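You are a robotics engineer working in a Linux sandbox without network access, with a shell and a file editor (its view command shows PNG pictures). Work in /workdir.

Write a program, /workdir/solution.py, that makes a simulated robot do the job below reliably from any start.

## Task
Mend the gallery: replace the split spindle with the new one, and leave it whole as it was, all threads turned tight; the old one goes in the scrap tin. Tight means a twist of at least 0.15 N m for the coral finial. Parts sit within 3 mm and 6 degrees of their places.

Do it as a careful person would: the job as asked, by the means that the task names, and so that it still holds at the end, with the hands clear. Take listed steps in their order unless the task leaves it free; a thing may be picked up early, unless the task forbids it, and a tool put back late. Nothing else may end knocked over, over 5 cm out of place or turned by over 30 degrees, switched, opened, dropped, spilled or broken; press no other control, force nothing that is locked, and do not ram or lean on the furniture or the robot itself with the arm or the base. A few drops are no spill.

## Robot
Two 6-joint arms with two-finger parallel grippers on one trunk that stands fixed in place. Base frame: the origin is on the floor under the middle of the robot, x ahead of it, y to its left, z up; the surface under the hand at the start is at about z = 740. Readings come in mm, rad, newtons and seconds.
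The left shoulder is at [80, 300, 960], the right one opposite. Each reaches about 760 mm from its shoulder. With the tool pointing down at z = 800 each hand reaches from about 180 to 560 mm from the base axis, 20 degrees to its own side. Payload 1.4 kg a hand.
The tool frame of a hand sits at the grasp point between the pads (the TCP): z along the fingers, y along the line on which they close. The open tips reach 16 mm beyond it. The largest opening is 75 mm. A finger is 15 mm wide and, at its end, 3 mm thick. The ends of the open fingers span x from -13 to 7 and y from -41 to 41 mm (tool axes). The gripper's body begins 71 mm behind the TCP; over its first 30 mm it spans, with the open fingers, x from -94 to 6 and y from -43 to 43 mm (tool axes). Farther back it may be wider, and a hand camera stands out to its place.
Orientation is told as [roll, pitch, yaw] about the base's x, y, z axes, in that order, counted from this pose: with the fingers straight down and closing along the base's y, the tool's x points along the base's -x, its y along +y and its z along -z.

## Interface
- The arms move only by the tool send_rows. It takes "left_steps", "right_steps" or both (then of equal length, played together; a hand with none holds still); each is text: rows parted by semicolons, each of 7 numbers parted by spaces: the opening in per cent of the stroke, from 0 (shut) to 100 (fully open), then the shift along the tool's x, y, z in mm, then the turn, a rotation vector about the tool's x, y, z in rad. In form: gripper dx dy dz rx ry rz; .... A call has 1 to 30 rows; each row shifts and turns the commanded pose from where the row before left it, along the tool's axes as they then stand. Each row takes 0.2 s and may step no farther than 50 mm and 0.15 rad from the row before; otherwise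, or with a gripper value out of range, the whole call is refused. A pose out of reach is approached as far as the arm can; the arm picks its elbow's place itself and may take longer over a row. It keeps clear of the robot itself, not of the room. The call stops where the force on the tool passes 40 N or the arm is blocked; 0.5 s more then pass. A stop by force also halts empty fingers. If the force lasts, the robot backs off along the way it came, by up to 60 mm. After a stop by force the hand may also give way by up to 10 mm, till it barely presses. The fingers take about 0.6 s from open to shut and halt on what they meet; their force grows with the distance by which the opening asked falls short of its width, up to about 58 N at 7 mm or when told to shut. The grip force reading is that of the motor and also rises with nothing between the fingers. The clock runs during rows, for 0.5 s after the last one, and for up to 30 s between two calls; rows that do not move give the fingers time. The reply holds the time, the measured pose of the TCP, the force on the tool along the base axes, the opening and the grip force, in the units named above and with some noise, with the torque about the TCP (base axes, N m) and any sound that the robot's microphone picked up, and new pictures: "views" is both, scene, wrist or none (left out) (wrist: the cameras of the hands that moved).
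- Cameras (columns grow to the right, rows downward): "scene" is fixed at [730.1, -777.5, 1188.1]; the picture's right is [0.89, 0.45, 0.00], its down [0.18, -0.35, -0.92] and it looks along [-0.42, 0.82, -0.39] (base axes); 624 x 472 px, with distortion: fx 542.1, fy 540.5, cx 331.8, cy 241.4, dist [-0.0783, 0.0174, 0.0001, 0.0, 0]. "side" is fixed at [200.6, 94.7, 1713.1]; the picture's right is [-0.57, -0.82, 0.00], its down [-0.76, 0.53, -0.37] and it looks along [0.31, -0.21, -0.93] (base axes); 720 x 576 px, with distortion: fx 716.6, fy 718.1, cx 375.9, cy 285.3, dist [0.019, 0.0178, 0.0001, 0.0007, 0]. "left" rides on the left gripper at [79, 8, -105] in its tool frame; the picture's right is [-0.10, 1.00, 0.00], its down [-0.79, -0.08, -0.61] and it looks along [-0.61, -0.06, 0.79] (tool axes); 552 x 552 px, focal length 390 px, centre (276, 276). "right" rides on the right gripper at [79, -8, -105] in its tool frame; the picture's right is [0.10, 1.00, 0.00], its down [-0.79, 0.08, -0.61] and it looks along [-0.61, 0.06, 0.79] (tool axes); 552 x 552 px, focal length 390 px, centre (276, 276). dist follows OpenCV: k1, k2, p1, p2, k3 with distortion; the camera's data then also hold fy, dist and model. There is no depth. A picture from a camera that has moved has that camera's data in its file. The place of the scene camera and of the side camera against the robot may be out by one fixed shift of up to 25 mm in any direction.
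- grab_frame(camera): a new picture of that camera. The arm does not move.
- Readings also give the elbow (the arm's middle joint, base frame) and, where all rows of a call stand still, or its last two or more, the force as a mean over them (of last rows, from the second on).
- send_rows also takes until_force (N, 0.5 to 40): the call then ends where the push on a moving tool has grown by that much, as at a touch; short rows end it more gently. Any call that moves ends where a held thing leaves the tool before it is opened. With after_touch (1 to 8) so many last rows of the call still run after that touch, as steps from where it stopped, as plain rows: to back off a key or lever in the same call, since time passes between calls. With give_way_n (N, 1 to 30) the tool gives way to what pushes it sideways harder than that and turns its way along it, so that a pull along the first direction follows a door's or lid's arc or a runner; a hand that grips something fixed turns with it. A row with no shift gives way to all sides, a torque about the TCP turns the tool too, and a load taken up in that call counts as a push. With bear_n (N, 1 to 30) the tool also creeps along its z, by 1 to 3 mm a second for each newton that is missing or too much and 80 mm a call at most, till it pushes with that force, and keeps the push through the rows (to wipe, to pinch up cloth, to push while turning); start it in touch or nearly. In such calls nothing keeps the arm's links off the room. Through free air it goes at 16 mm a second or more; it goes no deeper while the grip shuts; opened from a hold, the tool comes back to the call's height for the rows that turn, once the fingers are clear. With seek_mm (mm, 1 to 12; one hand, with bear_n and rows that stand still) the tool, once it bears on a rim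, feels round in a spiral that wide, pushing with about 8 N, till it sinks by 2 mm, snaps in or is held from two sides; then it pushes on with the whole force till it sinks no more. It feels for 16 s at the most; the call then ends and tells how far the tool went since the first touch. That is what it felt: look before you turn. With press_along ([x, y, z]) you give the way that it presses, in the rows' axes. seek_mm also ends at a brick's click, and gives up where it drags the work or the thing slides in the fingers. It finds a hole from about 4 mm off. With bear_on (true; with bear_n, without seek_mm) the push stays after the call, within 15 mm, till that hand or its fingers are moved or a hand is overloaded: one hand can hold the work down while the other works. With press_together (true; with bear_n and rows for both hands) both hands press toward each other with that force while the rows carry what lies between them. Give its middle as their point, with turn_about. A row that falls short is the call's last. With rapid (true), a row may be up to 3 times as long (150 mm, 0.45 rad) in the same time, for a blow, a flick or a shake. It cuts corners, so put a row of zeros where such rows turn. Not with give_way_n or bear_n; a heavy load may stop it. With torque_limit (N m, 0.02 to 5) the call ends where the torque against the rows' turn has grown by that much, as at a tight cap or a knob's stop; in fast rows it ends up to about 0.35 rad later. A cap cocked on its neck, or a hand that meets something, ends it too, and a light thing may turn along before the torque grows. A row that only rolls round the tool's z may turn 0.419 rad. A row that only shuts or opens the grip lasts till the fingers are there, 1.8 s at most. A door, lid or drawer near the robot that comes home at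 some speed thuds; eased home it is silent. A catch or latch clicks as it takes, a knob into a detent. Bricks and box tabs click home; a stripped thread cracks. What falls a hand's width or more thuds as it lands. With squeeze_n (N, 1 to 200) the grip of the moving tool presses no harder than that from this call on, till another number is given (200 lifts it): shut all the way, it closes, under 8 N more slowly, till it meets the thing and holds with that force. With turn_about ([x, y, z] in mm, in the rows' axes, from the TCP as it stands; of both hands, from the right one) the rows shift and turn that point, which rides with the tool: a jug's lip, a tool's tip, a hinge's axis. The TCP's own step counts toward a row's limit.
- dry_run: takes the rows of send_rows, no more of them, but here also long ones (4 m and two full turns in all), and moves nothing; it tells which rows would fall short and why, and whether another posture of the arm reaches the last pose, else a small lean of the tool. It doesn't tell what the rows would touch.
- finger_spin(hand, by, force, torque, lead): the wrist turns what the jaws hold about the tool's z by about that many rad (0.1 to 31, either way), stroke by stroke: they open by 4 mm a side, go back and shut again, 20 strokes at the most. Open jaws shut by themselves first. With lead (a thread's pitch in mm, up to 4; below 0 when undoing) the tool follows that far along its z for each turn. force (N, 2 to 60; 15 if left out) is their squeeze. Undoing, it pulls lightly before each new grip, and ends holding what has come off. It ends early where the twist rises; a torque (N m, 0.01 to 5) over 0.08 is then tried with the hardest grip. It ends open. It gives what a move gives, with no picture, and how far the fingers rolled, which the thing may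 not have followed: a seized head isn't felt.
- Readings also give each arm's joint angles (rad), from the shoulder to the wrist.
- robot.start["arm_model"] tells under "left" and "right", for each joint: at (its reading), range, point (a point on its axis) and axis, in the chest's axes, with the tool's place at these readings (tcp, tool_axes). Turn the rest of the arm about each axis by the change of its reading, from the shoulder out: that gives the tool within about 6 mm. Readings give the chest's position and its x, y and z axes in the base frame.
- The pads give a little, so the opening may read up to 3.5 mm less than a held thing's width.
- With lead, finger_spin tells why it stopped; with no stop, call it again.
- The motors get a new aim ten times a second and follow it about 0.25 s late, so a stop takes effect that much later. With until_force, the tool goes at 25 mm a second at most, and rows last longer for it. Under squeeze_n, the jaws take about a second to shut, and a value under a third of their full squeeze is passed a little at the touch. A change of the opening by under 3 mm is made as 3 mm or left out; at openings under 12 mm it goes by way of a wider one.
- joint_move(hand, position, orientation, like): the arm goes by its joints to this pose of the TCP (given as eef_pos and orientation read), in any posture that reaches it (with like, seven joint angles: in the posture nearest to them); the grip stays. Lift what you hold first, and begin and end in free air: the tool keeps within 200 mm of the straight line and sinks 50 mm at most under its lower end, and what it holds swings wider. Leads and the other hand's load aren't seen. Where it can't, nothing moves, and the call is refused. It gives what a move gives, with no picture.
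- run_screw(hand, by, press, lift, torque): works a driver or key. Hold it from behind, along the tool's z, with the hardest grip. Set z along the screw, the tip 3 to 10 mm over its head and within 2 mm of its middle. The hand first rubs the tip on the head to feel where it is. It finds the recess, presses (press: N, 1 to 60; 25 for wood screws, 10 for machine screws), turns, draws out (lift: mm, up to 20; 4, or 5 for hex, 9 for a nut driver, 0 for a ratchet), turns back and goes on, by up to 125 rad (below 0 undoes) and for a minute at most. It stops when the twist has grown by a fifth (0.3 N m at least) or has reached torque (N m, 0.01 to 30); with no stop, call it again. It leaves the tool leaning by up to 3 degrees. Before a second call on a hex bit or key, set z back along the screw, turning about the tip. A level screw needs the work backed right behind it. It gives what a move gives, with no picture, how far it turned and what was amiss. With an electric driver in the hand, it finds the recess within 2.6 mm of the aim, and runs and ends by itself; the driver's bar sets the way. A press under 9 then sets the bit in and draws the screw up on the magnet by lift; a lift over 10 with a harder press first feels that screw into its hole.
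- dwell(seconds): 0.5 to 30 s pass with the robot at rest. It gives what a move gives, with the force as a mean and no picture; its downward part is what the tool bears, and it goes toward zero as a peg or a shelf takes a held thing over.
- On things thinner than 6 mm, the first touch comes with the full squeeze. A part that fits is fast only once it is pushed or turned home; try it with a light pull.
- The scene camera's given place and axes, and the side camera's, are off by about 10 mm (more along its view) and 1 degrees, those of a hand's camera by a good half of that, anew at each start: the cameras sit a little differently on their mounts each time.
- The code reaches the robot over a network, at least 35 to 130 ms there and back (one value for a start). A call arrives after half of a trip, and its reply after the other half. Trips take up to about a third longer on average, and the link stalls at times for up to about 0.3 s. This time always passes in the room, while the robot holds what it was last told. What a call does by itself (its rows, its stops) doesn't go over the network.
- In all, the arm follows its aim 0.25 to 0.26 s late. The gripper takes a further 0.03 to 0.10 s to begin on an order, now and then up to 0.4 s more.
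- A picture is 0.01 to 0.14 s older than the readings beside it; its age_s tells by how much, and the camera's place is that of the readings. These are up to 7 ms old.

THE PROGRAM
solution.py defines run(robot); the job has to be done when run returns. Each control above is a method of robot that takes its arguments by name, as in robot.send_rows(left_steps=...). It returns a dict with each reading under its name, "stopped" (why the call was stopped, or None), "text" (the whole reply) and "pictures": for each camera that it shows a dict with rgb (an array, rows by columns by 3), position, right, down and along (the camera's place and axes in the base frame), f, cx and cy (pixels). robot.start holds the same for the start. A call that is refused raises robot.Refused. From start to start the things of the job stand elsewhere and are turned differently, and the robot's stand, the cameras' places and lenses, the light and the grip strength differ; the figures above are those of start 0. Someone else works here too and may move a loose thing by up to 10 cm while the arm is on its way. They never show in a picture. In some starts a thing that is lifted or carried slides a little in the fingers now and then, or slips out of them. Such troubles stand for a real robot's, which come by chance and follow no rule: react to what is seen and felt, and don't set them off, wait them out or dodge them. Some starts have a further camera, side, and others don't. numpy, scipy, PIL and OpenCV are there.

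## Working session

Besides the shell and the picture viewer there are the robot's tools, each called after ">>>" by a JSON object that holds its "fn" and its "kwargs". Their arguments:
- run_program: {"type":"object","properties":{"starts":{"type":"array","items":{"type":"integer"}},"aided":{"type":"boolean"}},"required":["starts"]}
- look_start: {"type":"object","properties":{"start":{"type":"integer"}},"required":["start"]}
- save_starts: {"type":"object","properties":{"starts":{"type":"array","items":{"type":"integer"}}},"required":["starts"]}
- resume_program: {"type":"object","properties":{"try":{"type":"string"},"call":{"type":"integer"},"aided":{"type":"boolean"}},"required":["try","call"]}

Start 0 reads:
time: 0.0
left_eef_pos: [396.9, 297.9, 884.0]
left_orientation: [-0.005, 0.002, -0.009]
left_contact_force: [-0.4, -0.3, 0.6]
left_ft_torque: [-0.03, 0.01, 0.0]
left_opening: 75.0
left_gripper_force: 0.1
left_joint angles: [0.003, 0.469, 0.0, 1.628, 1.045, 1.566, -0.003]
left_elbow: [199.1, 299.0, 1196.0]
right_eef_pos: [397.5, -301.8, 883.9]
right_orientation: [-0.003, -0.002, 0.0]
right_contact_force: [0.0, 0.3, 0.2]
right_ft_torque: [-0.01, 0.01, 0.02]
right_opening: 75.0
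right_gripper_force: 0.2
right_joint angles: [-0.003, 0.468, 0.0, 1.63, 1.042, 1.574, -0.003]
right_elbow: [199.1, -300.1, 1196.2]
chest position: [0.1, -0.2, 960.1]
chest axes: [[1.0, 0.0, 0.0], [0.0, 1.0, 0.0], [0.0, 0.0, 1.0]]
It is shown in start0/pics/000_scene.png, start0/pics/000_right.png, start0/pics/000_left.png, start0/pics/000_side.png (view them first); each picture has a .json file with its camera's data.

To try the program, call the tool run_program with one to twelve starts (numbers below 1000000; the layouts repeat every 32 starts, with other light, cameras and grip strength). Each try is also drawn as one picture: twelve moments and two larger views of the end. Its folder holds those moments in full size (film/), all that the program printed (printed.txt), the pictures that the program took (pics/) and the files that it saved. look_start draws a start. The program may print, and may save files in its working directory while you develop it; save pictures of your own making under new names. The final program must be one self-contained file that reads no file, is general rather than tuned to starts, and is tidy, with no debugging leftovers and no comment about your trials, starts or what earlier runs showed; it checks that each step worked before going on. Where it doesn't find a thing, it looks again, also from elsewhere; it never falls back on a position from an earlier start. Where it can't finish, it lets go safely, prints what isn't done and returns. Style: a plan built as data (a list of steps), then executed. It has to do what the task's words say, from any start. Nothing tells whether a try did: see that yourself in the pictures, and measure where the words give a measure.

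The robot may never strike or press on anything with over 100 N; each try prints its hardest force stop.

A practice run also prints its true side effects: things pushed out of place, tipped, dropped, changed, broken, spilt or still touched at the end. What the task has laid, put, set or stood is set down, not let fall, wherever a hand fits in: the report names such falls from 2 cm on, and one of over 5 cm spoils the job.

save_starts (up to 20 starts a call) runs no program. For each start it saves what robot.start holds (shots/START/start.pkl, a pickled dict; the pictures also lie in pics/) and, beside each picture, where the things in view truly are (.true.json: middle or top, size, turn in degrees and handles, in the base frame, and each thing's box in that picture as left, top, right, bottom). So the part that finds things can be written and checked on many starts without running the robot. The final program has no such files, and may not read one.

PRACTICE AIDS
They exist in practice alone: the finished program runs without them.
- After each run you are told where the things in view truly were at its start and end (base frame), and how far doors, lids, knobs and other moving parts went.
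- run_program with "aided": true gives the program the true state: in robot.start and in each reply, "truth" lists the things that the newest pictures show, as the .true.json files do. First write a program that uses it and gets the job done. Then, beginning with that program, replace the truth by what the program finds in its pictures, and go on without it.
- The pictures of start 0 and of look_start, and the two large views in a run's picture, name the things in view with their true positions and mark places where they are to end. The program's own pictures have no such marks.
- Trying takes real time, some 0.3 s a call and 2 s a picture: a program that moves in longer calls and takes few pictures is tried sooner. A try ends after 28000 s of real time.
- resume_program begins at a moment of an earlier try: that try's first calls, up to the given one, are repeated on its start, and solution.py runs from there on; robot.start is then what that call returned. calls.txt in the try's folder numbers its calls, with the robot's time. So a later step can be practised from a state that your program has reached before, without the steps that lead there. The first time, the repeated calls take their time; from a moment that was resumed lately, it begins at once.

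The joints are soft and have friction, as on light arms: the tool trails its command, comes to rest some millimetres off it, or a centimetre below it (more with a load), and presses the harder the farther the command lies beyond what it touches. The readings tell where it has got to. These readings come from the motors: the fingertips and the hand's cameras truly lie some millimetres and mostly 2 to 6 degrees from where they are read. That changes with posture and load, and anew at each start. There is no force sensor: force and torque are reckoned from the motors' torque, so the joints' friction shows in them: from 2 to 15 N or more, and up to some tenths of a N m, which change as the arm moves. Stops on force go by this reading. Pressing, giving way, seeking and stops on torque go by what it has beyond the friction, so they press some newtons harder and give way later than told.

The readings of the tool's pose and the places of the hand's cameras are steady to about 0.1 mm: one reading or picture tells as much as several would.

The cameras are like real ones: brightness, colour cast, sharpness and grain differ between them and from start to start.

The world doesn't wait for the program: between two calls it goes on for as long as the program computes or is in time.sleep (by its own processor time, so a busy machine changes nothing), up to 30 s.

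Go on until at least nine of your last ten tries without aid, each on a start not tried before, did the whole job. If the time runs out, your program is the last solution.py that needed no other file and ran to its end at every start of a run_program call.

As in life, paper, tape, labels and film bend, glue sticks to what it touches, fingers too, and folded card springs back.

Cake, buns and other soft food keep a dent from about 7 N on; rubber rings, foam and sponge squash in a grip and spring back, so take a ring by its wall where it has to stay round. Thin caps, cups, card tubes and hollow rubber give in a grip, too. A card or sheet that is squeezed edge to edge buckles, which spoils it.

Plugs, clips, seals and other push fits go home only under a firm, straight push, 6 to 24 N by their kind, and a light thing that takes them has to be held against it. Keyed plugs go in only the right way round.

```bash
cd /workdir; ls -laR . | head -50; cat start0/pics/*.json; nproc; free -g; python3 -V
```

```text
.:
total 16
drwxr-xr-x  4 agent agent 4096 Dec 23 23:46 .
drwxr-xr-x 22 root  root  4096 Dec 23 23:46 ..
drwxr-xr-x  2 agent agent 4096 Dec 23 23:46 pics
drwxr-xr-x  3 agent agent 4096 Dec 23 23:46 start0

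./pics:
total 8
drwxr-xr-x 2 agent agent 4096 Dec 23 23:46 .
drwxr-xr-x 4 agent agent 4096 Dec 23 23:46 ..

./start0:
total 12
drwxr-xr-x 3 agent agent 4096 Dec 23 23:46 .
drwxr-xr-x 4 agent agent 4096 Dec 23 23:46 ..
drwxr-xr-x 2 agent agent 4096 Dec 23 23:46 pics

./start0/pics:
total 1884
drwxr-xr-x 2 agent agent   4096 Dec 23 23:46 .
drwxr-xr-x 3 agent agent   4096 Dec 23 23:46 ..
-rw-r--r-- 1 agent agent    197 Jan  1  1970 000_left.json
-rw-r--r-- 1 agent agent 443673 Jan  1  1970 000_left.png
-rw-r--r-- 1 agent agent    197 Jan  1  1970 000_right.json
-rw-r--r-- 1 agent agent 361590 Jan  1  1970 000_right.png
-rw-r--r-- 1 agent agent    271 Jan  1  1970 000_scene.json
-rw-r--r-- 1 agent agent 465185 Jan  1  1970 000_scene.png
-rw-r--r-- 1 agent agent    270 Jan  1  1970 000_side.json
-rw-r--r-- 1 agent agent 623751 Jan  1  1970 000_side.png
{"position": [317.4, 307.1, 988.9], "right": [0.1054, 0.9944, -0.0054], "down": [0.7874, -0.0801, 0.6113], "along": [0.6073, -0.0687, -0.7914], "f": 389.9, "cx": 276.0, "cy": 276.0, "age_s": 0.019}{"position": [318.2, -309.2, 988.0], "right": [-0.0982, 0.9952, -0.0046], "down": [0.7861, 0.0804, 0.6128], "along": [0.6102, 0.0566, -0.7902], "f": 389.9, "cx": 276.0, "cy": 276.0, "age_s": 0.017}{"position": [730.1, -777.5, 1188.1], "right": [0.8922, 0.4516, 0.0], "down": [0.1758, -0.3473, -0.9211], "along": [-0.4159, 0.8219, -0.3892], "f": 542.1, "cx": 331.8, "cy": 241.4, "fy": 540.5, "dist": [-0.0783, 0.0174, 0.0001, 0.0, 0], "model": "radial", "age_s": 0.045}{"position": [200.6, 94.7, 1713.1], "right": [-0.572, -0.8203, 0.0], "down": [-0.7612, 0.5308, -0.3727], "along": [0.3057, -0.2132, -0.928], "f": 716.6, "cx": 375.9, "cy": 285.3, "fy": 718.1, "dist": [0.019, 0.0178, 0.0001, 0.0007, 0], "model": "radial", "age_s": 0.055}2
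               total        used        free      shared  buff/cache   available
Mem:               3           0           3           0           0           3
Swap:              0           0           0
Python 3.13.15
```

View /workdir/start0/pics/000_scene.png

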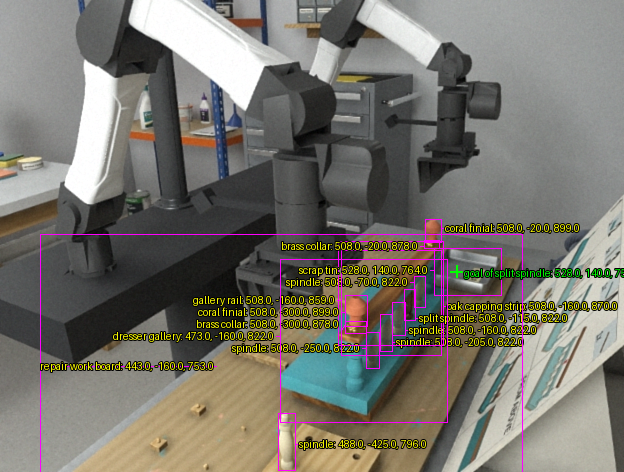

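View /workdir/start0/pics/000_right.png

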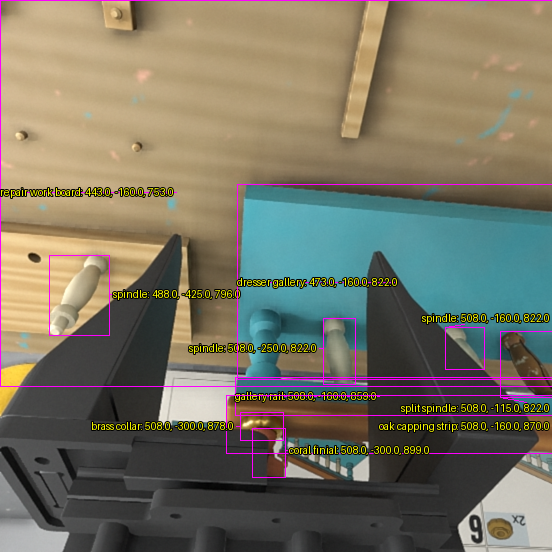

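View /workdir/start0/pics/000_left.png

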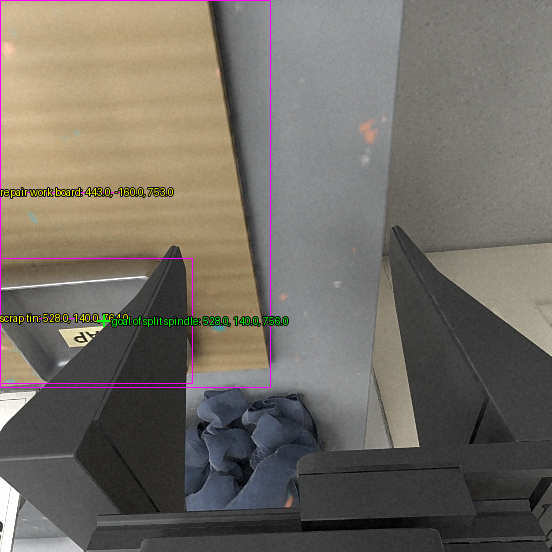

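View /workdir/start0/pics/000_side.png

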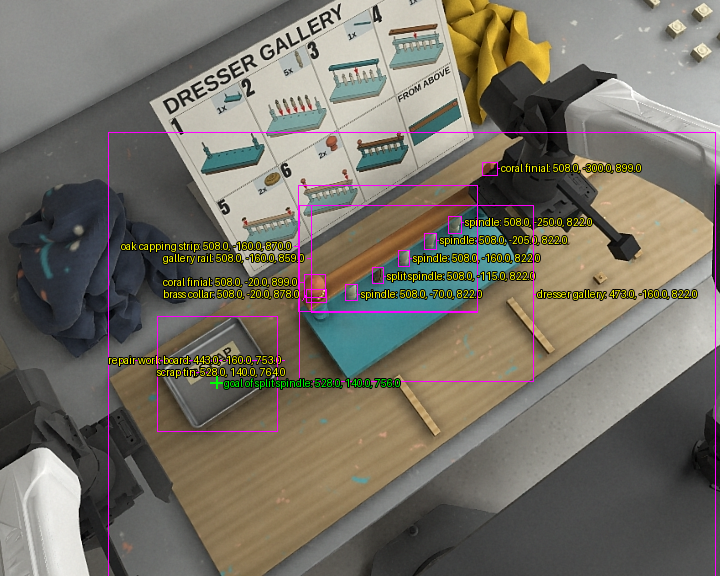

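>>> {"fn": "save_starts", "kwargs": {"starts": [0,1,2,3,4,5,6,7,8,9,10,11,12,13,14,15,16,17,18,19]}}

```text
shots/0: start.pkl, pics/000_scene.true.json, pics/000_right.true.json, pics/000_left.true.json, pics/000_side.true.json
shots/1: start.pkl, pics/000_scene.true.json, pics/000_right.true.json, pics/000_left.true.json, pics/000_side.true.json
shots/2: start.pkl, pics/000_scene.true.json, pics/000_right.true.json, pics/000_left.true.json, pics/000_side.true.json
shots/3: start.pkl, pics/000_scene.true.json, pics/000_right.true.json, pics/000_left.true.json, pics/000_side.true.json
shots/4: start.pkl, pics/000_scene.true.json, pics/000_right.true.json, pics/000_left.true.json, pics/000_side.true.json
shots/5: start.pkl, pics/000_scene.true.json, pics/000_right.true.json, pics/000_left.true.json, pics/000_side.true.json
shots/6: start.pkl, pics/000_scene.true.json, pics/000_right.true.json, pics/000_left.true.json, pics/000_side.true.json
shots/7: start.pkl, pics/000_scene.true.json, pics/000_right.true.json, pics/000_left.true.json, pics/000_side.true.json
shots/8: start.pkl, pics/000_scene.true.json, pics/000_right.true.json, pics/000_left.true.json, pics/000_side.true.json
shots/9: start.pkl, pics/000_scene.true.json, pics/000_right.true.json, pics/000_left.true.json, pics/000_side.true.json
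shots/10: start.pkl, pics/000_scene.true.json, pics/000_right.true.json, pics/000_left.true.json, pics/000_side.true.json
shots/11: start.pkl, pics/000_scene.true.json, pics/000_right.true.json, pics/000_left.true.json, pics/000_side.true.json
shots/12: start.pkl, pics/000_scene.true.json, pics/000_right.true.json, pics/000_left.true.json, pics/000_side.true.json
shots/13: start.pkl, pics/000_scene.true.json, pics/000_right.true.json, pics/000_left.true.json, pics/000_side.true.json
shots/14: start.pkl, pics/000_scene.true.json, pics/000_right.true.json, pics/000_left.true.json, pics/000_side.true.json
shots/15: start.pkl, pics/000_scene.true.json, pics/000_right.true.json, pics/000_left.true.json, pics/000_side.true.json
shots/16: start.pkl, pics/000_scene.true.json, pics/000_right.true.json, pics/000_left.true.json, pics/000_side.true.json
shots/17: start.pkl, pics/000_scene.true.json, pics/000_right.true.json, pics/000_left.true.json, pics/000_side.true.json
shots/18: start.pkl, pics/000_scene.true.json, pics/000_right.true.json, pics/000_left.true.json, pics/000_side.true.json
shots/19: start.pkl, pics/000_scene.true.json, pics/000_right.true.json, pics/000_left.true.json, pics/000_side.true.json
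```

```bash
cd /workdir; ls -R shots/0; cat shots/0/pics/000_scene.true.json; echo; cat shots/0/pics/000_side.true.json; python3 -c "
import pickle
d=pickle.load(open('shots/0/start.pkl','rb'))
for k,v in d.items():
    if k!='pictures': print(k,':',v)
    else:
        for c,p in v.items(): print(c,{a:(b if a!='rgb' else b.shape) for a,b in p.items()})
"; pip list 2>/dev/null
```

```text
shots/0:
pics
start.pkl

shots/0/pics:
000_left.json
000_left.png
000_left.true.json
000_right.json
000_right.png
000_right.true.json
000_scene.json
000_scene.png
000_scene.true.json
000_side.json
000_side.png
000_side.true.json
{"time_s": 0.0, "things": [{"name": "spindle", "centre": [508.0, -70.0, 822.0], "size": [15.0, 15.0, 80.0], "yaw": -90.0, "tilt": 0, "foot_top_z": [782.0, 862.0], "box": [414, 276, 425, 307]}, {"name": "spindle", "centre": [488.0, -425.0, 796.0], "size": [15.0, 15.0, 80.0], "yaw": -90.0, "tilt": 0, "foot_top_z": [756.0, 836.0], "box": [278, 413, 295, 470]}, {"name": "spindle", "centre": [508.0, -160.0, 822.0], "size": [15.0, 15.0, 80.0], "yaw": -90.0, "tilt": 0, "foot_top_z": [782.0, 862.0], "box": [392, 302, 405, 335]}, {"name": "spindle", "centre": [508.0, -205.0, 822.0], "size": [15.0, 15.0, 80.0], "yaw": -90.0, "tilt": 0, "foot_top_z": [782.0, 862.0], "box": [380, 314, 392, 351]}, {"name": "spindle", "centre": [508.0, -250.0, 822.0], "size": [15.0, 15.0, 80.0], "yaw": -90.0, "tilt": 0, "foot_top_z": [782.0, 862.0], "box": [366, 332, 379, 368]}, {"name": "gallery rail", "centre": [508.0, -160.0, 859.0], "size": [312.0, 22.0, 14.0], "yaw": -90.0, "tilt": 0, "foot_top_z": [852.0, 866.0], "box": [341, 250, 441, 355]}, {"name": "oak capping strip", "centre": [508.0, -160.0, 870.0], "size": [320.0, 28.0, 9.0], "yaw": -90.0, "tilt": 0, "foot_top_z": [866.0, 875.0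], "box": [338, 241, 443, 345]}, {"name": "brass collar", "centre": [508.0, -20.0, 878.0], "size": [24.0, 23.0, 7.0], "yaw": -90.0, "tilt": 0, "foot_top_z": [875.0, 882.0], "box": [424, 240, 439, 248]}, {"name": "brass collar", "centre": [508.0, -300.0, 878.0], "size": [24.0, 23.0, 7.0], "yaw": -90.0, "tilt": 0, "foot_top_z": [875.0, 882.0], "box": [345, 321, 366, 333]}, {"name": "coral finial", "centre": [508.0, -20.0, 899.0], "size": [25.0, 25.0, 34.0], "yaw": -90.0, "tilt": 0, "foot_top_z": [882.0, 916.0], "box": [425, 219, 441, 242]}, {"name": "coral finial", "centre": [508.0, -300.0, 899.0], "size": [25.0, 25.0, 34.0], "yaw": -90.0, "tilt": 0, "foot_top_z": [882.0, 916.0], "box": [345, 295, 367, 326]}, {"name": "split spindle", "centre": [508.0, -115.0, 822.0], "size": [15.0, 15.0, 80.0], "yaw": -90.0, "tilt": 0, "foot_top_z": [782.0, 862.0], "box": [404, 289, 415, 320]}, {"name": "scrap tray", "top": [528.0, 140.0, 756.0], "size": [124.0, 104.0], "yaw": -90.0}, {"name": "repair work board", "centre": [443.0, -160.0, 753.0], "size": [860.0, 340.0, 26.0], "yaw": -90.0, "tilt": 0, "foot_top_z": [740.0, 766.0], "box": [40, 234, 522, 497]}, {"name": "dresser gallery", "centre": [473.0, -160.0, 822.0], "size": [320.0, 120.0, 140.0], "yaw": -90.0, "tilt": 0, "foot_top_z": [752.0, 892.0], "box": [280, 259, 447, 422]}, {"name": "scrap tin", "centre": [528.0, 140.0, 764.0], "size": [130.0, 110.0, 25.0], "yaw": -90.0, "tilt": 0, "foot_top_z": [752.0, 777.0], "box": [434, 248, 501, 295]}]}
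{"time_s": 0.0, "things": [{"name": "spindle", "centre": [508.0, -70.0, 822.0], "size": [15.0, 15.0, 80.0], "yaw": -90.0, "tilt": 0, "foot_top_z": [782.0, 862.0], "box": [345, 284, 357, 300]}, {"name": "spindle", "centre": [488.0, -425.0, 796.0], "size": [15.0, 15.0, 80.0], "yaw": -90.0, "tilt": 0, "foot_top_z": [756.0, 836.0]}, {"name": "spindle", "centre": [508.0, -160.0, 822.0], "size": [15.0, 15.0, 80.0], "yaw": -90.0, "tilt": 0, "foot_top_z": [782.0, 862.0], "box": [398, 250, 409, 266]}, {"name": "spindle", "centre": [508.0, -205.0, 822.0], "size": [15.0, 15.0, 80.0], "yaw": -90.0, "tilt": 0, "foot_top_z": [782.0, 862.0], "box": [424, 233, 436, 249]}, {"name": "spindle", "centre": [508.0, -250.0, 822.0], "size": [15.0, 15.0, 80.0], "yaw": -90.0, "tilt": 0, "foot_top_z": [782.0, 862.0], "box": [448, 216, 461, 233]}, {"name": "gallery rail", "centre": [508.0, -160.0, 859.0], "size": [312.0, 22.0, 14.0], "yaw": -90.0, "tilt": 0, "foot_top_z": [852.0, 866.0], "box": [311, 205, 477, 312]}, {"name": "oak capping strip", "centre": [508.0, -160.0, 870.0], "size": [320.0, 28.0, 9.0], "yaw": -90.0, "tilt": 0, "foot_top_z": [866.0, 875.0], "box": [298, 185, 477, 311]}, {"name": "brass collar", "centre": [508.0, -20.0, 878.0], "size": [24.0, 23.0, 7.0], "yaw": -90.0, "tilt": 0, "foot_top_z": [875.0, 882.0], "box": [306, 289, 326, 302]}, {"name": "brass collar", "centre": [508.0, -300.0, 878.0], "size": [24.0, 23.0, 7.0], "yaw": -90.0, "tilt": 0, "foot_top_z": [875.0, 882.0]}, {"name": "coral finial", "centre": [508.0, -20.0, 899.0], "size": [25.0, 25.0, 34.0], "yaw": -90.0, "tilt": 0, "foot_top_z": [882.0, 916.0], "box": [304, 274, 325, 297]}, {"name": "coral finial", "centre": [508.0, -300.0, 899.0], "size": [25.0, 25.0, 34.0], "yaw": -90.0, "tilt": 0, "foot_top_z": [882.0, 916.0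], "box": [482, 162, 497, 175]}, {"name": "split spindle", "centre": [508.0, -115.0, 822.0], "size": [15.0, 15.0, 80.0], "yaw": -90.0, "tilt": 0, "foot_top_z": [782.0, 862.0], "box": [372, 267, 383, 283]}, {"name": "scrap tray", "top": [528.0, 140.0, 756.0], "size": [124.0, 104.0], "yaw": -90.0}, {"name": "repair work board", "centre": [443.0, -160.0, 753.0], "size": [860.0, 340.0, 26.0], "yaw": -90.0, "tilt": 0, "foot_top_z": [740.0, 766.0], "box": [108, 132, 715, 591]}, {"name": "dresser gallery", "centre": [473.0, -160.0, 822.0], "size": [320.0, 120.0, 140.0], "yaw": -90.0, "tilt": 0, "foot_top_z": [752.0, 892.0], "box": [299, 205, 533, 381]}, {"name": "scrap tin", "centre": [528.0, 140.0, 764.0], "size": [130.0, 110.0, 25.0], "yaw": -90.0, "tilt": 0, "foot_top_z": [752.0, 777.0], "box": [157, 316, 277, 431]}]}stopped : None
text : time: 0.0
left_eef_pos: [396.9, 297.9, 884.0]
left_orientation: [-0.005, 0.002, -0.009]
left_contact_force: [-0.4, -0.3, 0.6]
left_ft_torque: [-0.03, 0.01, 0.0]
left_opening: 75.0
left_gripper_force: 0.1
left_joint angles: [0.003, 0.469, 0.0, 1.628, 1.045, 1.566, -0.003]
left_elbow: [199.1, 299.0, 1196.0]
right_eef_pos: [397.5, -301.8, 883.9]
right_orientation: [-0.003, -0.002, 0.0]
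right_contact_force: [0.0, 0.3, 0.2]
right_ft_torque: [-0.01, 0.01, 0.02]
right_opening: 75.0
right_gripper_force: 0.2
right_joint angles: [-0.003, 0.468, 0.0, 1.63, 1.042, 1.574, -0.003]
right_elbow: [199.1, -300.1, 1196.2]
chest position: [0.1, -0.2, 960.1]
chest axes: [[1.0, 0.0, 0.0], [0.0, 1.0, 0.0], [0.0, 0.0, 1.0]]
time : 0.0
left_eef_pos : [396.9, 297.9, 884.0]
left_orientation : [-0.005, 0.002, -0.009]
left_contact_force : [-0.4, -0.3, 0.6]
left_ft_torque : [-0.03, 0.01, 0.0]
left_opening : 75.0
left_gripper_force : 0.1
left_joint angles : [0.003, 0.469, 0.0, 1.628, 1.045, 1.566, -0.003]
left_elbow : [199.1, 299.0, 1196.0]
right_eef_pos : [397.5, -301.8, 883.9]
right_orientation : [-0.003, -0.002, 0.0]
right_contact_force : [0.0, 0.3, 0.2]
right_ft_torque : [-0.01, 0.01, 0.02]
right_opening : 75.0
right_gripper_force : 0.2
right_joint angles : [-0.003, 0.468, 0.0, 1.63, 1.042, 1.574, -0.003]
right_elbow : [199.1, -300.1, 1196.2]
chest position : [0.1, -0.2, 960.1]
chest axes : [[1.0, 0.0, 0.0], [0.0, 1.0, 0.0], [0.0, 0.0, 1.0]]
scene {'position': array([ 730.1, -777.5, 1188.1]), 'right': array([0.8922, 0.4516, 0.    ]), 'down': array([ 0.1758, -0.3473, -0.9211]), 'along': array([-0.4159,  0.8219, -0.3892]), 'f': 542.1, 'cx': 331.8, 'cy': 241.4, 'fy': 540.5, 'dist': array([-0.0783,  0.0174,  0.0001,  0.    ,  0.    ]), 'model': 'radial', 'age_s': 0.045, 'rgb': (472, 624, 3)}
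right {'position': array([ 318.2, -309.2,  988. ]), 'right': array([-0.0982,  0.9952, -0.0046]), 'down': array([0.7861, 0.0804, 0.6128]), 'along': array([ 0.6102,  0.0566, -0.7902]), 'f': 389.9, 'cx': 276.0, 'cy': 276.0, 'age_s': 0.017, 'rgb': (552, 552, 3)}
left {'position': array([317.4, 307.1, 988.9]), 'right': array([ 0.1054,  0.9944, -0.0054]), 'down': array([ 0.7874, -0.0801,  0.6113]), 'along': array([ 0.6073, -0.0687, -0.7914]), 'f': 389.9, 'cx': 276.0, 'cy': 276.0, 'age_s': 0.019, 'rgb': (552, 552, 3)}
side {'position': array([ 200.6,   94.7, 1713.1]), 'right': array([-0.572 , -0.8203,  0.    ]), 'down': array([-0.7612,  0.5308, -0.3727]), 'along': array([ 0.3057, -0.2132, -0.928 ]), 'f': 716.6, 'cx': 375.9, 'cy': 285.3, 'fy': 718.1, 'dist': array([0.019 , 0.0178, 0.0001, 0.0007, 0.    ]), 'model': 'radial', 'age_s': 0.055, 'rgb': (576, 720, 3)}
arm_model : {'left': {'at': [0.00384, 0.46862, 0.0, 1.62926, 1.04545, 1.56608, -0.00436], 'range': [[-2.58309, 3.01942], [-1.53589, 2.05949], [0.0, 0.0], [0.03491, 3.05433], [-1.53589, 1.53589], [0.03491, 3.10669], [-2.05949, 2.05949]], 'point': [[60.0, 300.0, -40.9], [80.0, 299.9, 0.0], [80.0, 299.9, 0.0], [199.2, 299.4, 235.5], [441.2, 298.5, 164.2], [480.5, 298.4, 90.1], [441.0, 298.4, 54.9]], 'axis': [[0.0, 0.0, -1.0], [0.0038, 1.0, 0.0], [0.0, 0.0, 0.0], [0.0038, 1.0, 0.0], [0.0038, 1.0, 0.0], [1.0, -0.0038, -0.0017], [0.0017, 0.0047, 1.0]], 'slides': [False, False, False, False, False, False, False], 'tcp': [396.8, 298.1, -76.1], 'tool_axes': [[-1.0, 0.0082, 0.0017], [0.0082, 1.0, -0.0047], [-0.0017, -0.0047, -1.0]]}, 'right': {'at': [-0.00349, 0.4681, 0.0, 1.62996, 1.04231, 1.57446, -0.00384], 'range': [[-2.58309, 3.01942], [-1.53589, 2.05949], [0.0, 0.0], [0.03491, 3.05433], [-1.53589, 1.53589], [0.03491, 3.10669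], [-2.05949, 2.05949]], 'point': [[60.0, -300.0, -40.9], [80.0, -300.0, 0.0], [80.0, -300.0, 0.0], [199.1, -300.4, 235.6], [441.0, -301.3, 164.2], [480.6, -301.4, 90.2], [441.2, -301.4, 54.9]], 'axis': [[0.0, 0.0, 1.0], [0.0034, 1.0, 0.0], [0.0, 0.0, 0.0], [0.0034, 1.0, 0.0], [0.0034, 1.0, 0.0], [-1.0, 0.0034, -0.0013], [0.0013, -0.0037, -1.0]], 'slides': [False, False, False, False, False, False, False], 'tcp': [397.3, -301.9, -76.2], 'tool_axes': [[-1.0, -0.0004, -0.0013], [-0.0004, 1.0, -0.0037], [0.0013, -0.0037, -1.0]]}}
```

>>> {"fn": "save_starts", "kwargs": {"starts": [20,21,22,23,24,25,26,27,28,29,30,31,32,33,64]}}

```text
shots/20: start.pkl, pics/000_scene.true.json, pics/000_right.true.json, pics/000_left.true.json, pics/000_side.true.json
shots/21: start.pkl, pics/000_scene.true.json, pics/000_right.true.json, pics/000_left.true.json, pics/000_side.true.json
shots/22: start.pkl, pics/000_scene.true.json, pics/000_right.true.json, pics/000_left.true.json, pics/000_side.true.json
shots/23: start.pkl, pics/000_scene.true.json, pics/000_right.true.json, pics/000_left.true.json, pics/000_side.true.json
shots/24: start.pkl, pics/000_scene.true.json, pics/000_right.true.json, pics/000_left.true.json, pics/000_side.true.json
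shots/25: start.pkl, pics/000_scene.true.json, pics/000_right.true.json, pics/000_left.true.json, pics/000_side.true.json
shots/26: start.pkl, pics/000_scene.true.json, pics/000_right.true.json, pics/000_left.true.json, pics/000_side.true.json
shots/27: start.pkl, pics/000_scene.true.json, pics/000_right.true.json, pics/000_left.true.json, pics/000_side.true.json
shots/28: start.pkl, pics/000_scene.true.json, pics/000_right.true.json, pics/000_left.true.json, pics/000_side.true.json
shots/29: start.pkl, pics/000_scene.true.json, pics/000_right.true.json, pics/000_left.true.json, pics/000_side.true.json
shots/30: start.pkl, pics/000_scene.true.json, pics/000_right.true.json, pics/000_left.true.json, pics/000_side.true.json
shots/31: start.pkl, pics/000_scene.true.json, pics/000_right.true.json, pics/000_left.true.json, pics/000_side.true.json
shots/32: start.pkl, pics/000_scene.true.json, pics/000_right.true.json, pics/000_left.true.json, pics/000_side.true.json
shots/33: start.pkl, pics/000_scene.true.json, pics/000_right.true.json, pics/000_left.true.json, pics/000_side.true.json
shots/64: start.pkl, pics/000_scene.true.json, pics/000_right.true.json, pics/000_left.true.json, pics/000_side.true.json
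```

```bash
cd /workdir; cat > lst.py <<'E'
import json,glob,pickle,os
for s in list(range(34))+[64]:
    th={}
    d=pickle.load(open(f'shots/{s}/start.pkl','rb'))
    for f in glob.glob(f'shots/{s}/pics/*.true.json'):
        for t in json.load(open(f))['things']:
            c=t.get('centre',t.get('top'))
            th[(t['name'],tuple(c))]=t
    print('==',s,list(d['pictures']),d['chest position'],d['left_eef_pos'],d['right_eef_pos'],d['pictures']['scene']['position'],d['pictures']['right']['f'],d['pictures']['right']['rgb'].shape)
    for k in sorted(th):
        t=th[k]
        if k[0] in('brass collar','gallery rail','scrap tray'): continue
        if k[0]=='spindle' and abs(t['foot_top_z'][0]-[v for kk,v in th.items() if kk[0]=='split spindle'][0]['foot_top_z'][0])<5: continue
        print('  ',k,t['size'],t['yaw'],t.get('foot_top_z'))
E
python3 lst.py
```

```text
== 0 ['scene', 'right', 'left', 'side'] [0.1, -0.2, 960.1] [396.9, 297.9, 884.0] [397.5, -301.8, 883.9] [ 730.1 -777.5 1188.1] 389.9 (552, 552, 3)
   ('coral finial', (508.0, -300.0, 899.0)) [25.0, 25.0, 34.0] -90.0 [882.0, 916.0]
   ('coral finial', (508.0, -20.0, 899.0)) [25.0, 25.0, 34.0] -90.0 [882.0, 916.0]
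   ('dresser gallery', (473.0, -160.0, 822.0)) [320.0, 120.0, 140.0] -90.0 [752.0, 892.0]
   ('oak capping strip', (508.0, -160.0, 870.0)) [320.0, 28.0, 9.0] -90.0 [866.0, 875.0]
   ('repair work board', (443.0, -160.0, 753.0)) [860.0, 340.0, 26.0] -90.0 [740.0, 766.0]
   ('scrap tin', (528.0, 140.0, 764.0)) [130.0, 110.0, 25.0] -90.0 [752.0, 777.0]
   ('spindle', (488.0, -425.0, 796.0)) [15.0, 15.0, 80.0] -90.0 [756.0, 836.0]
   ('split spindle', (508.0, -115.0, 822.0)) [15.0, 15.0, 80.0] -90.0 [782.0, 862.0]
== 1 ['scene', 'right', 'left', 'side'] [-0.1, 0.1, 960.1] [397.0, 300.2, 884.0] [397.5, -302.1, 884.0] [ 758.7 -591.3 1078.3] 389.9 (552, 552, 3)
   ('coral finial', (303.0, 274.0, 899.0)) [25.0, 25.0, 34.0] -45.0 [882.0, 916.0]
   ('coral finial', (501.0, 76.0, 899.0)) [25.0, 25.0, 34.0] -45.0 [882.0, 916.0]
   ('dresser gallery', (377.0, 151.0, 822.0)) [320.0, 120.0, 140.0] -45.0 [752.0, 892.0]
   ('gallery leaflet', (545.0, 358.0, 873.0)) [420.0, 193.0, 265.0] -47.0 [740.0, 1005.0]
   ('oak capping strip', (402.0, 175.0, 870.0)) [320.0, 28.0, 9.0] -45.0 [866.0, 875.0]
   ('repair work board', (356.0, 129.0, 753.0)) [860.0, 340.0, 26.0] -45.0 [740.0, 766.0]
   ('spindle', (575.0, -26.0, 796.0)) [15.0, 15.0, 80.0] -45.0 [756.0, 836.0]
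   ('split spindle', (370.0, 207.0, 822.0)) [15.0, 15.0, 80.0] -45.0 [782.0, 862.0]
== 2 ['scene', 'right', 'left', 'side'] [-0.1, -0.1, 959.9] [396.6, 300.3, 883.9] [399.1, -300.6, 884.1] [ 839.1 -695.7 1167.3] 389.9 (552, 552, 3)
   ('coral finial', (458.0, -300.0, 899.0)) [25.0, 25.0, 34.0] -90.0 [882.0, 916.0]
   ('coral finial', (458.0, -20.0, 899.0)) [25.0, 25.0, 34.0] -90.0 [882.0, 916.0]
   ('dresser gallery', (423.0, -160.0, 822.0)) [320.0, 120.0, 140.0] -90.0 [752.0, 892.0]
   ('oak capping strip', (458.0, -160.0, 870.0)) [320.0, 28.0, 9.0] -90.0 [866.0, 875.0]
   ('repair work board', (393.0, -160.0, 753.0)) [860.0, 340.0, 26.0] -90.0 [740.0, 766.0]
   ('scrap tin', (478.0, 140.0, 764.0)) [130.0, 110.0, 25.0] -90.0 [752.0, 777.0]
   ('spindle', (438.0, -425.0, 796.0)) [15.0, 15.0, 80.0] -90.0 [756.0, 836.0]
   ('split spindle', (458.0, -115.0, 822.0)) [15.0, 15.0, 80.0] -90.0 [782.0, 862.0]
== 3 ['scene', 'right', 'left', 'side'] [0.0, 0.0, 960.0] [398.0, 301.6, 888.1] [396.5, -300.0, 886.3] [ 797.7 -588.6 1176.2] 389.9 (552, 552, 3)
   ('coral finial', (408.0, -150.0, 899.0)) [25.0, 25.0, 34.0] -90.0 [882.0, 916.0]
   ('coral finial', (408.0, 130.0, 899.0)) [25.0, 25.0, 34.0] -90.0 [882.0, 916.0]
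   ('oak capping strip', (408.0, -10.0, 870.0)) [320.0, 28.0, 9.0] -90.0 [866.0, 875.0]Traceback (most recent call last):
  File "/workdir/lst.py", line 14, in <module>
    print('  ',k,t['size'],t['yaw'],t.get('foot_top_z'))
                 ~^^^^^^^^
KeyError: 'size'
```

```bash
cd /workdir; cat > lst.py <<'E'
import json,glob,pickle,os
import numpy as np
for s in list(range(34))+[64]:
    th={}
    d=pickle.load(open(f'shots/{s}/start.pkl','rb'))
    for f in glob.glob(f'shots/{s}/pics/*.true.json'):
        for t in json.load(open(f))['things']:
            c=t.get('centre',t.get('top'))
            if 'size' not in t: print('      ??',t); continue
            th[(t['name'],tuple(c))]=t
    cap=[v for k,v in th.items() if k[0]=='oak capping strip'][0]
    a=np.radians(cap['yaw']); R=np.array([[np.cos(a),-np.sin(a)],[np.sin(a),np.cos(a)]])
    print('==',s,len(d['pictures']),cap['centre'],cap['yaw'],cap['size'],'Lz',d['left_eef_pos'],'R',d['right_eef_pos'],d['pictures']['scene']['position'],d['pictures']['right']['f'])
    o=''
    for k in sorted(th):
        t=th[k]
        if k[0] in('brass collar','gallery rail','scrap tray','coral finial','oak capping strip','dresser gallery'): continue
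        if k[0]=='spindle' and t['foot_top_z'][0]>770: continue
        p=R.T@(np.array(k[1][:2])-cap['centre'][:2])
        o+=f"{k[0]} {p.round().astype(int).tolist()} {k[1][2]:.0f} y{t['yaw']-cap['yaw']:.0f}; "
    print('    ',o)
E
python3 lst.py
```

```text
== 0 4 [508.0, -160.0, 870.0] -90.0 [320.0, 28.0, 9.0] Lz [396.9, 297.9, 884.0] R [397.5, -301.8, 883.9] [ 730.1 -777.5 1188.1] 389.9
     repair work board [0, -65] 753 y0; scrap tin [-300, 20] 764 y0; spindle [265, -20] 796 y0; split spindle [-45, 0] 822 y0; 
== 1 4 [402.0, 175.0, 870.0] -45.0 [320.0, 28.0, 9.0] Lz [397.0, 300.2, 884.0] R [397.5, -302.1, 884.0] [ 758.7 -591.3 1078.3] 389.9
     gallery leaflet [-28, 231] 873 y-2; repair work board [0, -65] 753 y0; spindle [264, -20] 796 y0; split spindle [-45, 0] 822 y0; 
== 2 4 [458.0, -160.0, 870.0] -90.0 [320.0, 28.0, 9.0] Lz [396.6, 300.3, 883.9] R [399.1, -300.6, 884.1] [ 839.1 -695.7 1167.3] 389.9
     repair work board [0, -65] 753 y0; scrap tin [-300, 20] 764 y0; spindle [265, -20] 796 y0; split spindle [-45, 0] 822 y0; 
      ?? {'name': 'paint-spattered t-shirt', 'centre': [675.0, 364.0, 780.0], 'corners': [[565.0, 443.0, 754.0], [572.0, 258.0, 750.0], [760.0, 267.0, 754.0], [727.0, 459.0, 741.0]], 'top_z': 877.0, 'own_corners': [[557.0, 373.0, 742.0], [686.0, 383.0, 741.0], [573.0, 258.0, 741.0], [602.0, 433.0, 741.0]], 'lies_open': 0.13, 'neck': [808.0, 338.0, 746.0], 'box': [28, -19, 210, 153]}
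      ?? {'name': 'paint-spattered t-shirt', 'centre': [675.0, 364.0, 780.0], 'corners': [[565.0, 443.0, 754.0], [572.0, 258.0, 750.0], [760.0, 267.0, 754.0], [727.0, 459.0, 741.0]], 'top_z': 877.0, 'own_corners': [[557.0, 373.0, 742.0], [686.0, 383.0, 741.0], [573.0, 258.0, 741.0], [602.0, 433.0, 741.0]], 'lies_open': 0.13, 'neck': [808.0, 338.0, 746.0], 'box': [517, 253, 668, 358]}
      ?? {'name': 'paint-spattered t-shirt', 'centre': [675.0, 364.0, 780.0], 'corners': [[565.0, 443.0, 754.0], [572.0, 258.0, 750.0], [760.0, 267.0, 754.0], [727.0, 459.0, 741.0]], 'top_z': 877.0, 'own_corners': [[557.0, 373.0, 742.0], [686.0, 383.0, 741.0], [573.0, 258.0, 741.0], [602.0, 433.0, 741.0]], 'lies_open': 0.13, 'neck': [808.0, 338.0, 746.0]}
      ?? {'name': 'paint-spattered t-shirt', 'centre': [675.0, 364.0, 780.0], 'corners': [[565.0, 443.0, 754.0], [572.0, 258.0, 750.0], [760.0, 267.0, 754.0], [727.0, 459.0, 741.0]], 'top_z': 877.0, 'own_corners': [[557.0, 373.0, 742.0], [686.0, 383.0, 741.0], [573.0, 258.0, 741.0], [602.0, 433.0, 741.0]], 'lies_open': 0.13, 'neck': [808.0, 338.0, 746.0], 'box': [254, 304, 392, 431]}
== 3 4 [408.0, -10.0, 870.0] -90.0 [320.0, 28.0, 9.0] Lz [398.0, 301.6, 888.1] R [396.5, -300.0, 886.3] [ 797.7 -588.6 1176.2] 389.9
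     repair work board [0, -65] 753 y0; scrap tin [-300, 20] 764 y0; spindle [265, -20] 796 y0; split spindle [-45, 0] 822 y0; 
== 4 4 [437.0, 140.0, 870.0] -45.0 [320.0, 28.0, 9.0] Lz [399.2, 301.7, 884.3] R [399.0, -302.2, 883.9] [1111.5 -135.1 1101.7] 389.9
     gallery leaflet [-30, 235] 873 y1; scrap tin [-300, 20] 764 y0; spindle [265, -21] 796 y0; split spindle [-45, 0] 822 y0; 
== 5 4 [402.0, 175.0, 870.0] -45.0 [320.0, 28.0, 9.0] Lz [397.1, 300.1, 883.9] R [396.5, -301.9, 883.7] [-508.2  165.8 1077.6] 389.9
     gallery leaflet [18, 243] 873 y1; repair work board [0, -65] 753 y0; spindle [264, -20] 796 y0; split spindle [-45, 0] 822 y0; 
== 6 4 [408.0, -60.0, 870.0] -90.0 [320.0, 28.0, 9.0] Lz [397.2, 301.9, 884.0] R [397.3, -301.8, 884.1] [ -29.5 -988.3 1409.3] 389.9
     repair work board [0, -65] 753 y0; scrap tin [-300, 20] 764 y0; spindle [265, -20] 796 y0; split spindle [-45, 0] 822 y0; 
== 7 4 [408.0, -110.0, 870.0] -90.0 [320.0, 28.0, 9.0] Lz [397.3, 300.9, 883.8] R [305.0, -301.2, 884.1] [  11.9  659.4 1106.6] 389.9
     repair work board [0, -65] 753 y0; scrap tin [-300, 20] 764 y0; spindle [265, -20] 796 y0; split spindle [-45, 0] 822 y0; 
== 8 4 [458.0, -110.0, 870.0] -90.0 [320.0, 28.0, 9.0] Lz [397.2, 300.3, 885.4] R [397.5, -299.7, 884.7] [ 843.9 -655.  1122.2] 389.9
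     repair work board [0, -65] 753 y0; scrap tin [-300, 20] 764 y0; spindle [265, -20] 796 y0; split spindle [-45, 0] 822 y0; 
== 9 4 [437.0, 140.0, 870.0] -45.0 [320.0, 28.0, 9.0] Lz [396.9, 301.7, 883.9] R [397.1, -302.3, 883.7] [ 854.3 -472.8 1270.1] 389.9
     gallery leaflet [-23, 252] 873 y9; scrap tin [-300, 20] 764 y0; spindle [265, -21] 796 y0; split spindle [-45, 0] 822 y0; 
== 10 4 [458.0, -110.0, 870.0] -90.0 [320.0, 28.0, 9.0] Lz [396.8, 300.7, 885.1] R [397.8, -301.9, 884.6] [  31.3 -733.7 1076.6] 389.9
     repair work board [0, -65] 753 y0; scrap tin [-300, 20] 764 y0; spindle [265, -20] 796 y0; split spindle [-45, 0] 822 y0; 
== 11 4 [458.0, -110.0, 870.0] -90.0 [320.0, 28.0, 9.0] Lz [398.4, 300.7, 884.2] R [393.6, -302.2, 884.8] [  48.7 -730.1 1085.2] 389.9
     repair work board [0, -65] 753 y0; scrap tin [-300, 20] 764 y0; spindle [265, -20] 796 y0; split spindle [-45, 0] 822 y0; 
== 12 4 [458.0, -160.0, 870.0] -90.0 [320.0, 28.0, 9.0] Lz [397.8, 299.1, 884.2] R [396.2, -300.8, 884.6] [ 758.3  582.6 1268.5] 389.9
     repair work board [0, -65] 753 y0; scrap tin [-300, 20] 764 y0; spindle [265, -20] 796 y0; split spindle [-45, 0] 822 y0; 
== 13 4 [458.0, -60.0, 870.0] -90.0 [320.0, 28.0, 9.0] Lz [397.0, 298.9, 883.8] R [396.7, -301.9, 883.8] [ -57.4  973.9 1293.1] 389.9
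     repair work board [0, -65] 753 y0; scrap tin [-300, 20] 764 y0; spindle [265, -20] 796 y0; split spindle [-45, 0] 822 y0; 
== 14 4 [408.0, -110.0, 870.0] -90.0 [320.0, 28.0, 9.0] Lz [398.0, 302.3, 885.1] R [302.6, -299.1, 885.1] [ 782.8 -634.9 1197.8] 389.9
     repair work board [0, -65] 753 y0; scrap tin [-300, 20] 764 y0; spindle [265, -20] 796 y0; split spindle [-45, 0] 822 y0; 
== 15 4 [408.0, -60.0, 870.0] -90.0 [320.0, 28.0, 9.0] Lz [396.7, 302.0, 883.9] R [397.7, -299.8, 883.6] [ -58.5 -655.5 1196.2] 389.9
     repair work board [0, -65] 753 y0; scrap tin [-300, 20] 764 y0; spindle [265, -20] 796 y0; split spindle [-45, 0] 822 y0; 
== 16 4 [408.0, -60.0, 870.0] -90.0 [320.0, 28.0, 9.0] Lz [399.3, 302.3, 883.7] R [397.5, -301.9, 883.8] [ -64.3 1013.2 1217.6] 389.9
     repair work board [0, -65] 753 y0; scrap tin [-300, 20] 764 y0; spindle [265, -20] 796 y0; split spindle [-45, 0] 822 y0; 
== 17 4 [508.0, -160.0, 870.0] -90.0 [320.0, 28.0, 9.0] Lz [392.2, 302.0, 890.7] R [397.5, -301.8, 884.0] [ 895.1  901.2 1404.3] 389.9
     repair work board [0, -65] 753 y0; scrap tin [-300, 20] 764 y0; spindle [265, -20] 796 y0; split spindle [-45, 0] 822 y0; 
== 18 4 [408.0, -110.0, 870.0] -90.0 [320.0, 28.0, 9.0] Lz [397.6, 299.7, 884.7] R [304.0, -299.9, 883.9] [  778.8 -1015.3  1338. ] 389.9
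     repair work board [0, -65] 753 y0; scrap tin [-300, 20] 764 y0; spindle [265, -20] 796 y0; split spindle [-45, 0] 822 y0; 
== 19 4 [458.0, -210.0, 870.0] -90.0 [320.0, 28.0, 9.0] Lz [394.2, 297.3, 887.7] R [398.6, -299.6, 884.5] [  30.4  -46.9 1457.5] 389.9
     repair work board [0, -65] 753 y0; scrap tin [-300, 20] 764 y0; spindle [265, -20] 796 y0; split spindle [-45, 0] 822 y0; 
== 20 4 [458.0, -110.0, 870.0] -90.0 [320.0, 28.0, 9.0] Lz [400.0, 297.9, 885.2] R [397.5, -301.9, 884.7] [ 137.9  681.3 1112.2] 389.9
     repair work board [0, -65] 753 y0; scrap tin [-300, 20] 764 y0; spindle [265, -20] 796 y0; split spindle [-45, 0] 822 y0; 
== 21 4 [408.0, -60.0, 870.0] -90.0 [320.0, 28.0, 9.0] Lz [393.6, 300.1, 890.0] R [397.3, -302.1, 883.8] [ -24.4  666.4 1089.8] 389.9
     repair work board [0, -65] 753 y0; scrap tin [-300, 20] 764 y0; spindle [265, -20] 796 y0; split spindle [-45, 0] 822 y0; 
== 22 4 [508.0, -160.0, 870.0] -90.0 [320.0, 28.0, 9.0] Lz [397.7, 302.0, 884.4] R [392.4, -301.8, 884.1] [ 862.9 -729.1 1169.5] 389.9
     repair work board [0, -65] 753 y0; scrap tin [-300, 20] 764 y0; spindle [265, -20] 796 y0; split spindle [-45, 0] 822 y0; 
      ?? {'name': 'paint-spattered t-shirt', 'centre': [775.0, 164.0, 780.0], 'corners': [[665.0, 243.0, 754.0], [672.0, 58.0, 750.0], [860.0, 67.0, 754.0], [827.0, 259.0, 741.0]], 'top_z': 877.0, 'own_corners': [[657.0, 173.0, 742.0], [786.0, 183.0, 741.0], [673.0, 58.0, 741.0], [702.0, 233.0, 741.0]], 'lies_open': 0.13, 'neck': [908.0, 138.0, 746.0], 'box': [311, 68, 459, 204]}
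      ?? {'name': 'paint-spattered t-shirt', 'centre': [775.0, 164.0, 780.0], 'corners': [[665.0, 243.0, 754.0], [672.0, 58.0, 750.0], [860.0, 67.0, 754.0], [827.0, 259.0, 741.0]], 'top_z': 877.0, 'own_corners': [[657.0, 173.0, 742.0], [786.0, 183.0, 741.0], [673.0, 58.0, 741.0], [702.0, 233.0, 741.0]], 'lies_open': 0.13, 'neck': [908.0, 138.0, 746.0], 'box': [274, 209, 376, 286]}
      ?? {'name': 'paint-spattered t-shirt', 'centre': [775.0, 164.0, 780.0], 'corners': [[665.0, 243.0, 754.0], [672.0, 58.0, 750.0], [860.0, 67.0, 754.0], [827.0, 259.0, 741.0]], 'top_z': 877.0, 'own_corners': [[657.0, 173.0, 742.0], [786.0, 183.0, 741.0], [673.0, 58.0, 741.0], [702.0, 233.0, 741.0]], 'lies_open': 0.13, 'neck': [908.0, 138.0, 746.0]}
      ?? {'name': 'paint-spattered t-shirt', 'centre': [775.0, 164.0, 780.0], 'corners': [[665.0, 243.0, 754.0], [672.0, 58.0, 750.0], [860.0, 67.0, 754.0], [827.0, 259.0, 741.0]], 'top_z': 877.0, 'own_corners': [[657.0, 173.0, 742.0], [786.0, 183.0, 741.0], [673.0, 58.0, 741.0], [702.0, 233.0, 741.0]], 'lies_open': 0.13, 'neck': [908.0, 138.0, 746.0], 'box': [164, 402, 299, 552]}
== 23 4 [508.0, -210.0, 870.0] -90.0 [320.0, 28.0, 9.0] Lz [397.3, 298.2, 884.0] R [227.5, -612.2, 882.5] [-198.2 -797.6 1120.5] 389.9
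     scrap tin [-300, 20] 764 y0; spindle [265, -20] 796 y0; split spindle [-45, 0] 822 y0; 
== 24 4 [508.0, -160.0, 870.0] -90.0 [320.0, 28.0, 9.0] Lz [398.1, 302.3, 883.8] R [396.9, -300.5, 883.9] [ -78.1  946.6 1164.1] 389.9
     repair work board [0, -65] 753 y0; scrap tin [-300, 20] 764 y0; spindle [265, -20] 796 y0; split spindle [-45, 0] 822 y0; 
== 25 4 [458.0, -160.0, 870.0] -90.0 [320.0, 28.0, 9.0] Lz [396.1, 297.3, 885.0] R [396.8, -300.8, 884.7] [-179.3  460.1 1146.3] 389.9
     repair work board [0, -65] 753 y0; scrap tin [-300, 20] 764 y0; spindle [265, -20] 796 y0; split spindle [-45, 0] 822 y0; 
== 26 4 [458.0, -110.0, 870.0] -90.0 [320.0, 28.0, 9.0] Lz [398.1, 298.1, 884.8] R [397.6, -300.9, 884.6] [ 745.2 -698.9 1197.8] 389.9
     repair work board [0, -65] 753 y0; scrap tin [-300, 20] 764 y0; spindle [265, -20] 796 y0; split spindle [-45, 0] 822 y0; 
== 27 4 [458.0, -210.0, 870.0] -90.0 [320.0, 28.0, 9.0] Lz [397.2, 300.3, 884.5] R [393.7, -298.5, 884.8] [  52.4  -15.7 1467.7] 389.9
     repair work board [0, -65] 753 y0; scrap tin [-300, 20] 764 y0; spindle [265, -20] 796 y0; split spindle [-45, 0] 822 y0; 
== 28 4 [458.0, -110.0, 870.0] -90.0 [320.0, 28.0, 9.0] Lz [396.0, 298.4, 885.0] R [397.0, -302.4, 884.8] [ 851.4 -639.2 1148. ] 389.9
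     repair work board [0, -65] 753 y0; scrap tin [-300, 20] 764 y0; spindle [265, -20] 796 y0; split spindle [-45, 0] 822 y0; 
== 29 4 [408.0, -110.0, 870.0] -90.0 [320.0, 28.0, 9.0] Lz [397.2, 301.7, 884.2] R [306.1, -301.6, 884.1] [ 710.9  624.3 1141.5] 389.9
     repair work board [0, -65] 753 y0; scrap tin [-300, 20] 764 y0; spindle [265, -20] 796 y0; split spindle [-45, 0] 822 y0; 
== 30 4 [408.0, -110.0, 870.0] -90.0 [320.0, 28.0, 9.0] Lz [397.6, 300.2, 884.4] R [306.7, -301.8, 884.5] [-441.7  679.9 1344.5] 389.9
     repair work board [0, -65] 753 y0; scrap tin [-300, 20] 764 y0; spindle [265, -20] 796 y0; split spindle [-45, 0] 822 y0; 
== 31 4 [458.0, -60.0, 870.0] -90.0 [320.0, 28.0, 9.0] Lz [397.5, 300.7, 883.9] R [397.1, -299.9, 883.6] [4.4800e+01 1.1000e+00 1.4585e+03] 389.9
     repair work board [0, -65] 753 y0; scrap tin [-300, 20] 764 y0; spindle [265, -20] 796 y0; split spindle [-45, 0] 822 y0; 
== 32 4 [508.0, -160.0, 870.0] -90.0 [320.0, 28.0, 9.0] Lz [396.2, 301.6, 883.4] R [397.4, -299.5, 883.9] [  48.8  -24.7 1465.8] 389.9
     repair work board [0, -65] 753 y0; scrap tin [-300, 20] 764 y0; spindle [265, -20] 796 y0; split spindle [-45, 0] 822 y0; 
== 33 4 [402.0, 175.0, 870.0] -45.0 [320.0, 28.0, 9.0] Lz [397.2, 298.2, 884.6] R [397.8, -297.9, 884.2] [ 717.3 -544.4 1283.2] 389.9
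     gallery leaflet [-28, 231] 873 y-2; repair work board [0, -65] 753 y0; spindle [264, -20] 796 y0; split spindle [-45, 0] 822 y0; 
== 64 4 [508.0, -160.0, 870.0] -90.0 [320.0, 28.0, 9.0] Lz [396.7, 302.0, 883.7] R [397.2, -302.0, 883.6] [ 851.7  555.1 1253.8] 389.9
     repair work board [0, -65] 753 y0; scrap tin [-300, 20] 764 y0; spindle [265, -20] 796 y0; split spindle [-45, 0] 822 y0; 
```

```bash
cd /workdir; mkdir -p tmp; cat > mont.py <<'E'
import sys,pickle,cv2,numpy as np
def mont(ims,cols,w,h,out,labels=None):
    rows=(len(ims)+cols-1)//cols
    M=np.zeros((rows*h,cols*w,3),np.uint8)
    for i,im in enumerate(ims):
        s=min(w/im.shape[1],h/im.shape[0])
        r=cv2.resize(im,None,fx=s,fy=s,interpolation=cv2.INTER_AREA if s<1 else cv2.INTER_CUBIC)[:h,:w]
        r=np.ascontiguousarray(r)
        if labels: cv2.putText(r,str(labels[i]),(4,16),0,0.55,(255,255,0),2)
        M[i//cols*h:i//cols*h+r.shape[0],i%cols*w:i%cols*w+r.shape[1]]=r
    cv2.imwrite(out,M[:,:,::-1])
if __name__=='__main__':
    for cam in('side','scene','right','left'):
        ims=[pickle.load(open(f'shots/{s}/start.pkl','rb'))['pictures'][cam]['rgb'] for s in range(16)]
        mont(ims,4,480,380,f'tmp/m_{cam}.png',list(range(16)))
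    im=pickle.load(open(f'shots/0/start.pkl','rb'))['pictures']['side']['rgb']
    mont([im[0:300,130:530]],1,1600,1200,'tmp/leaf.png')
E
python3 mont.py
```

```text
(no output)
```

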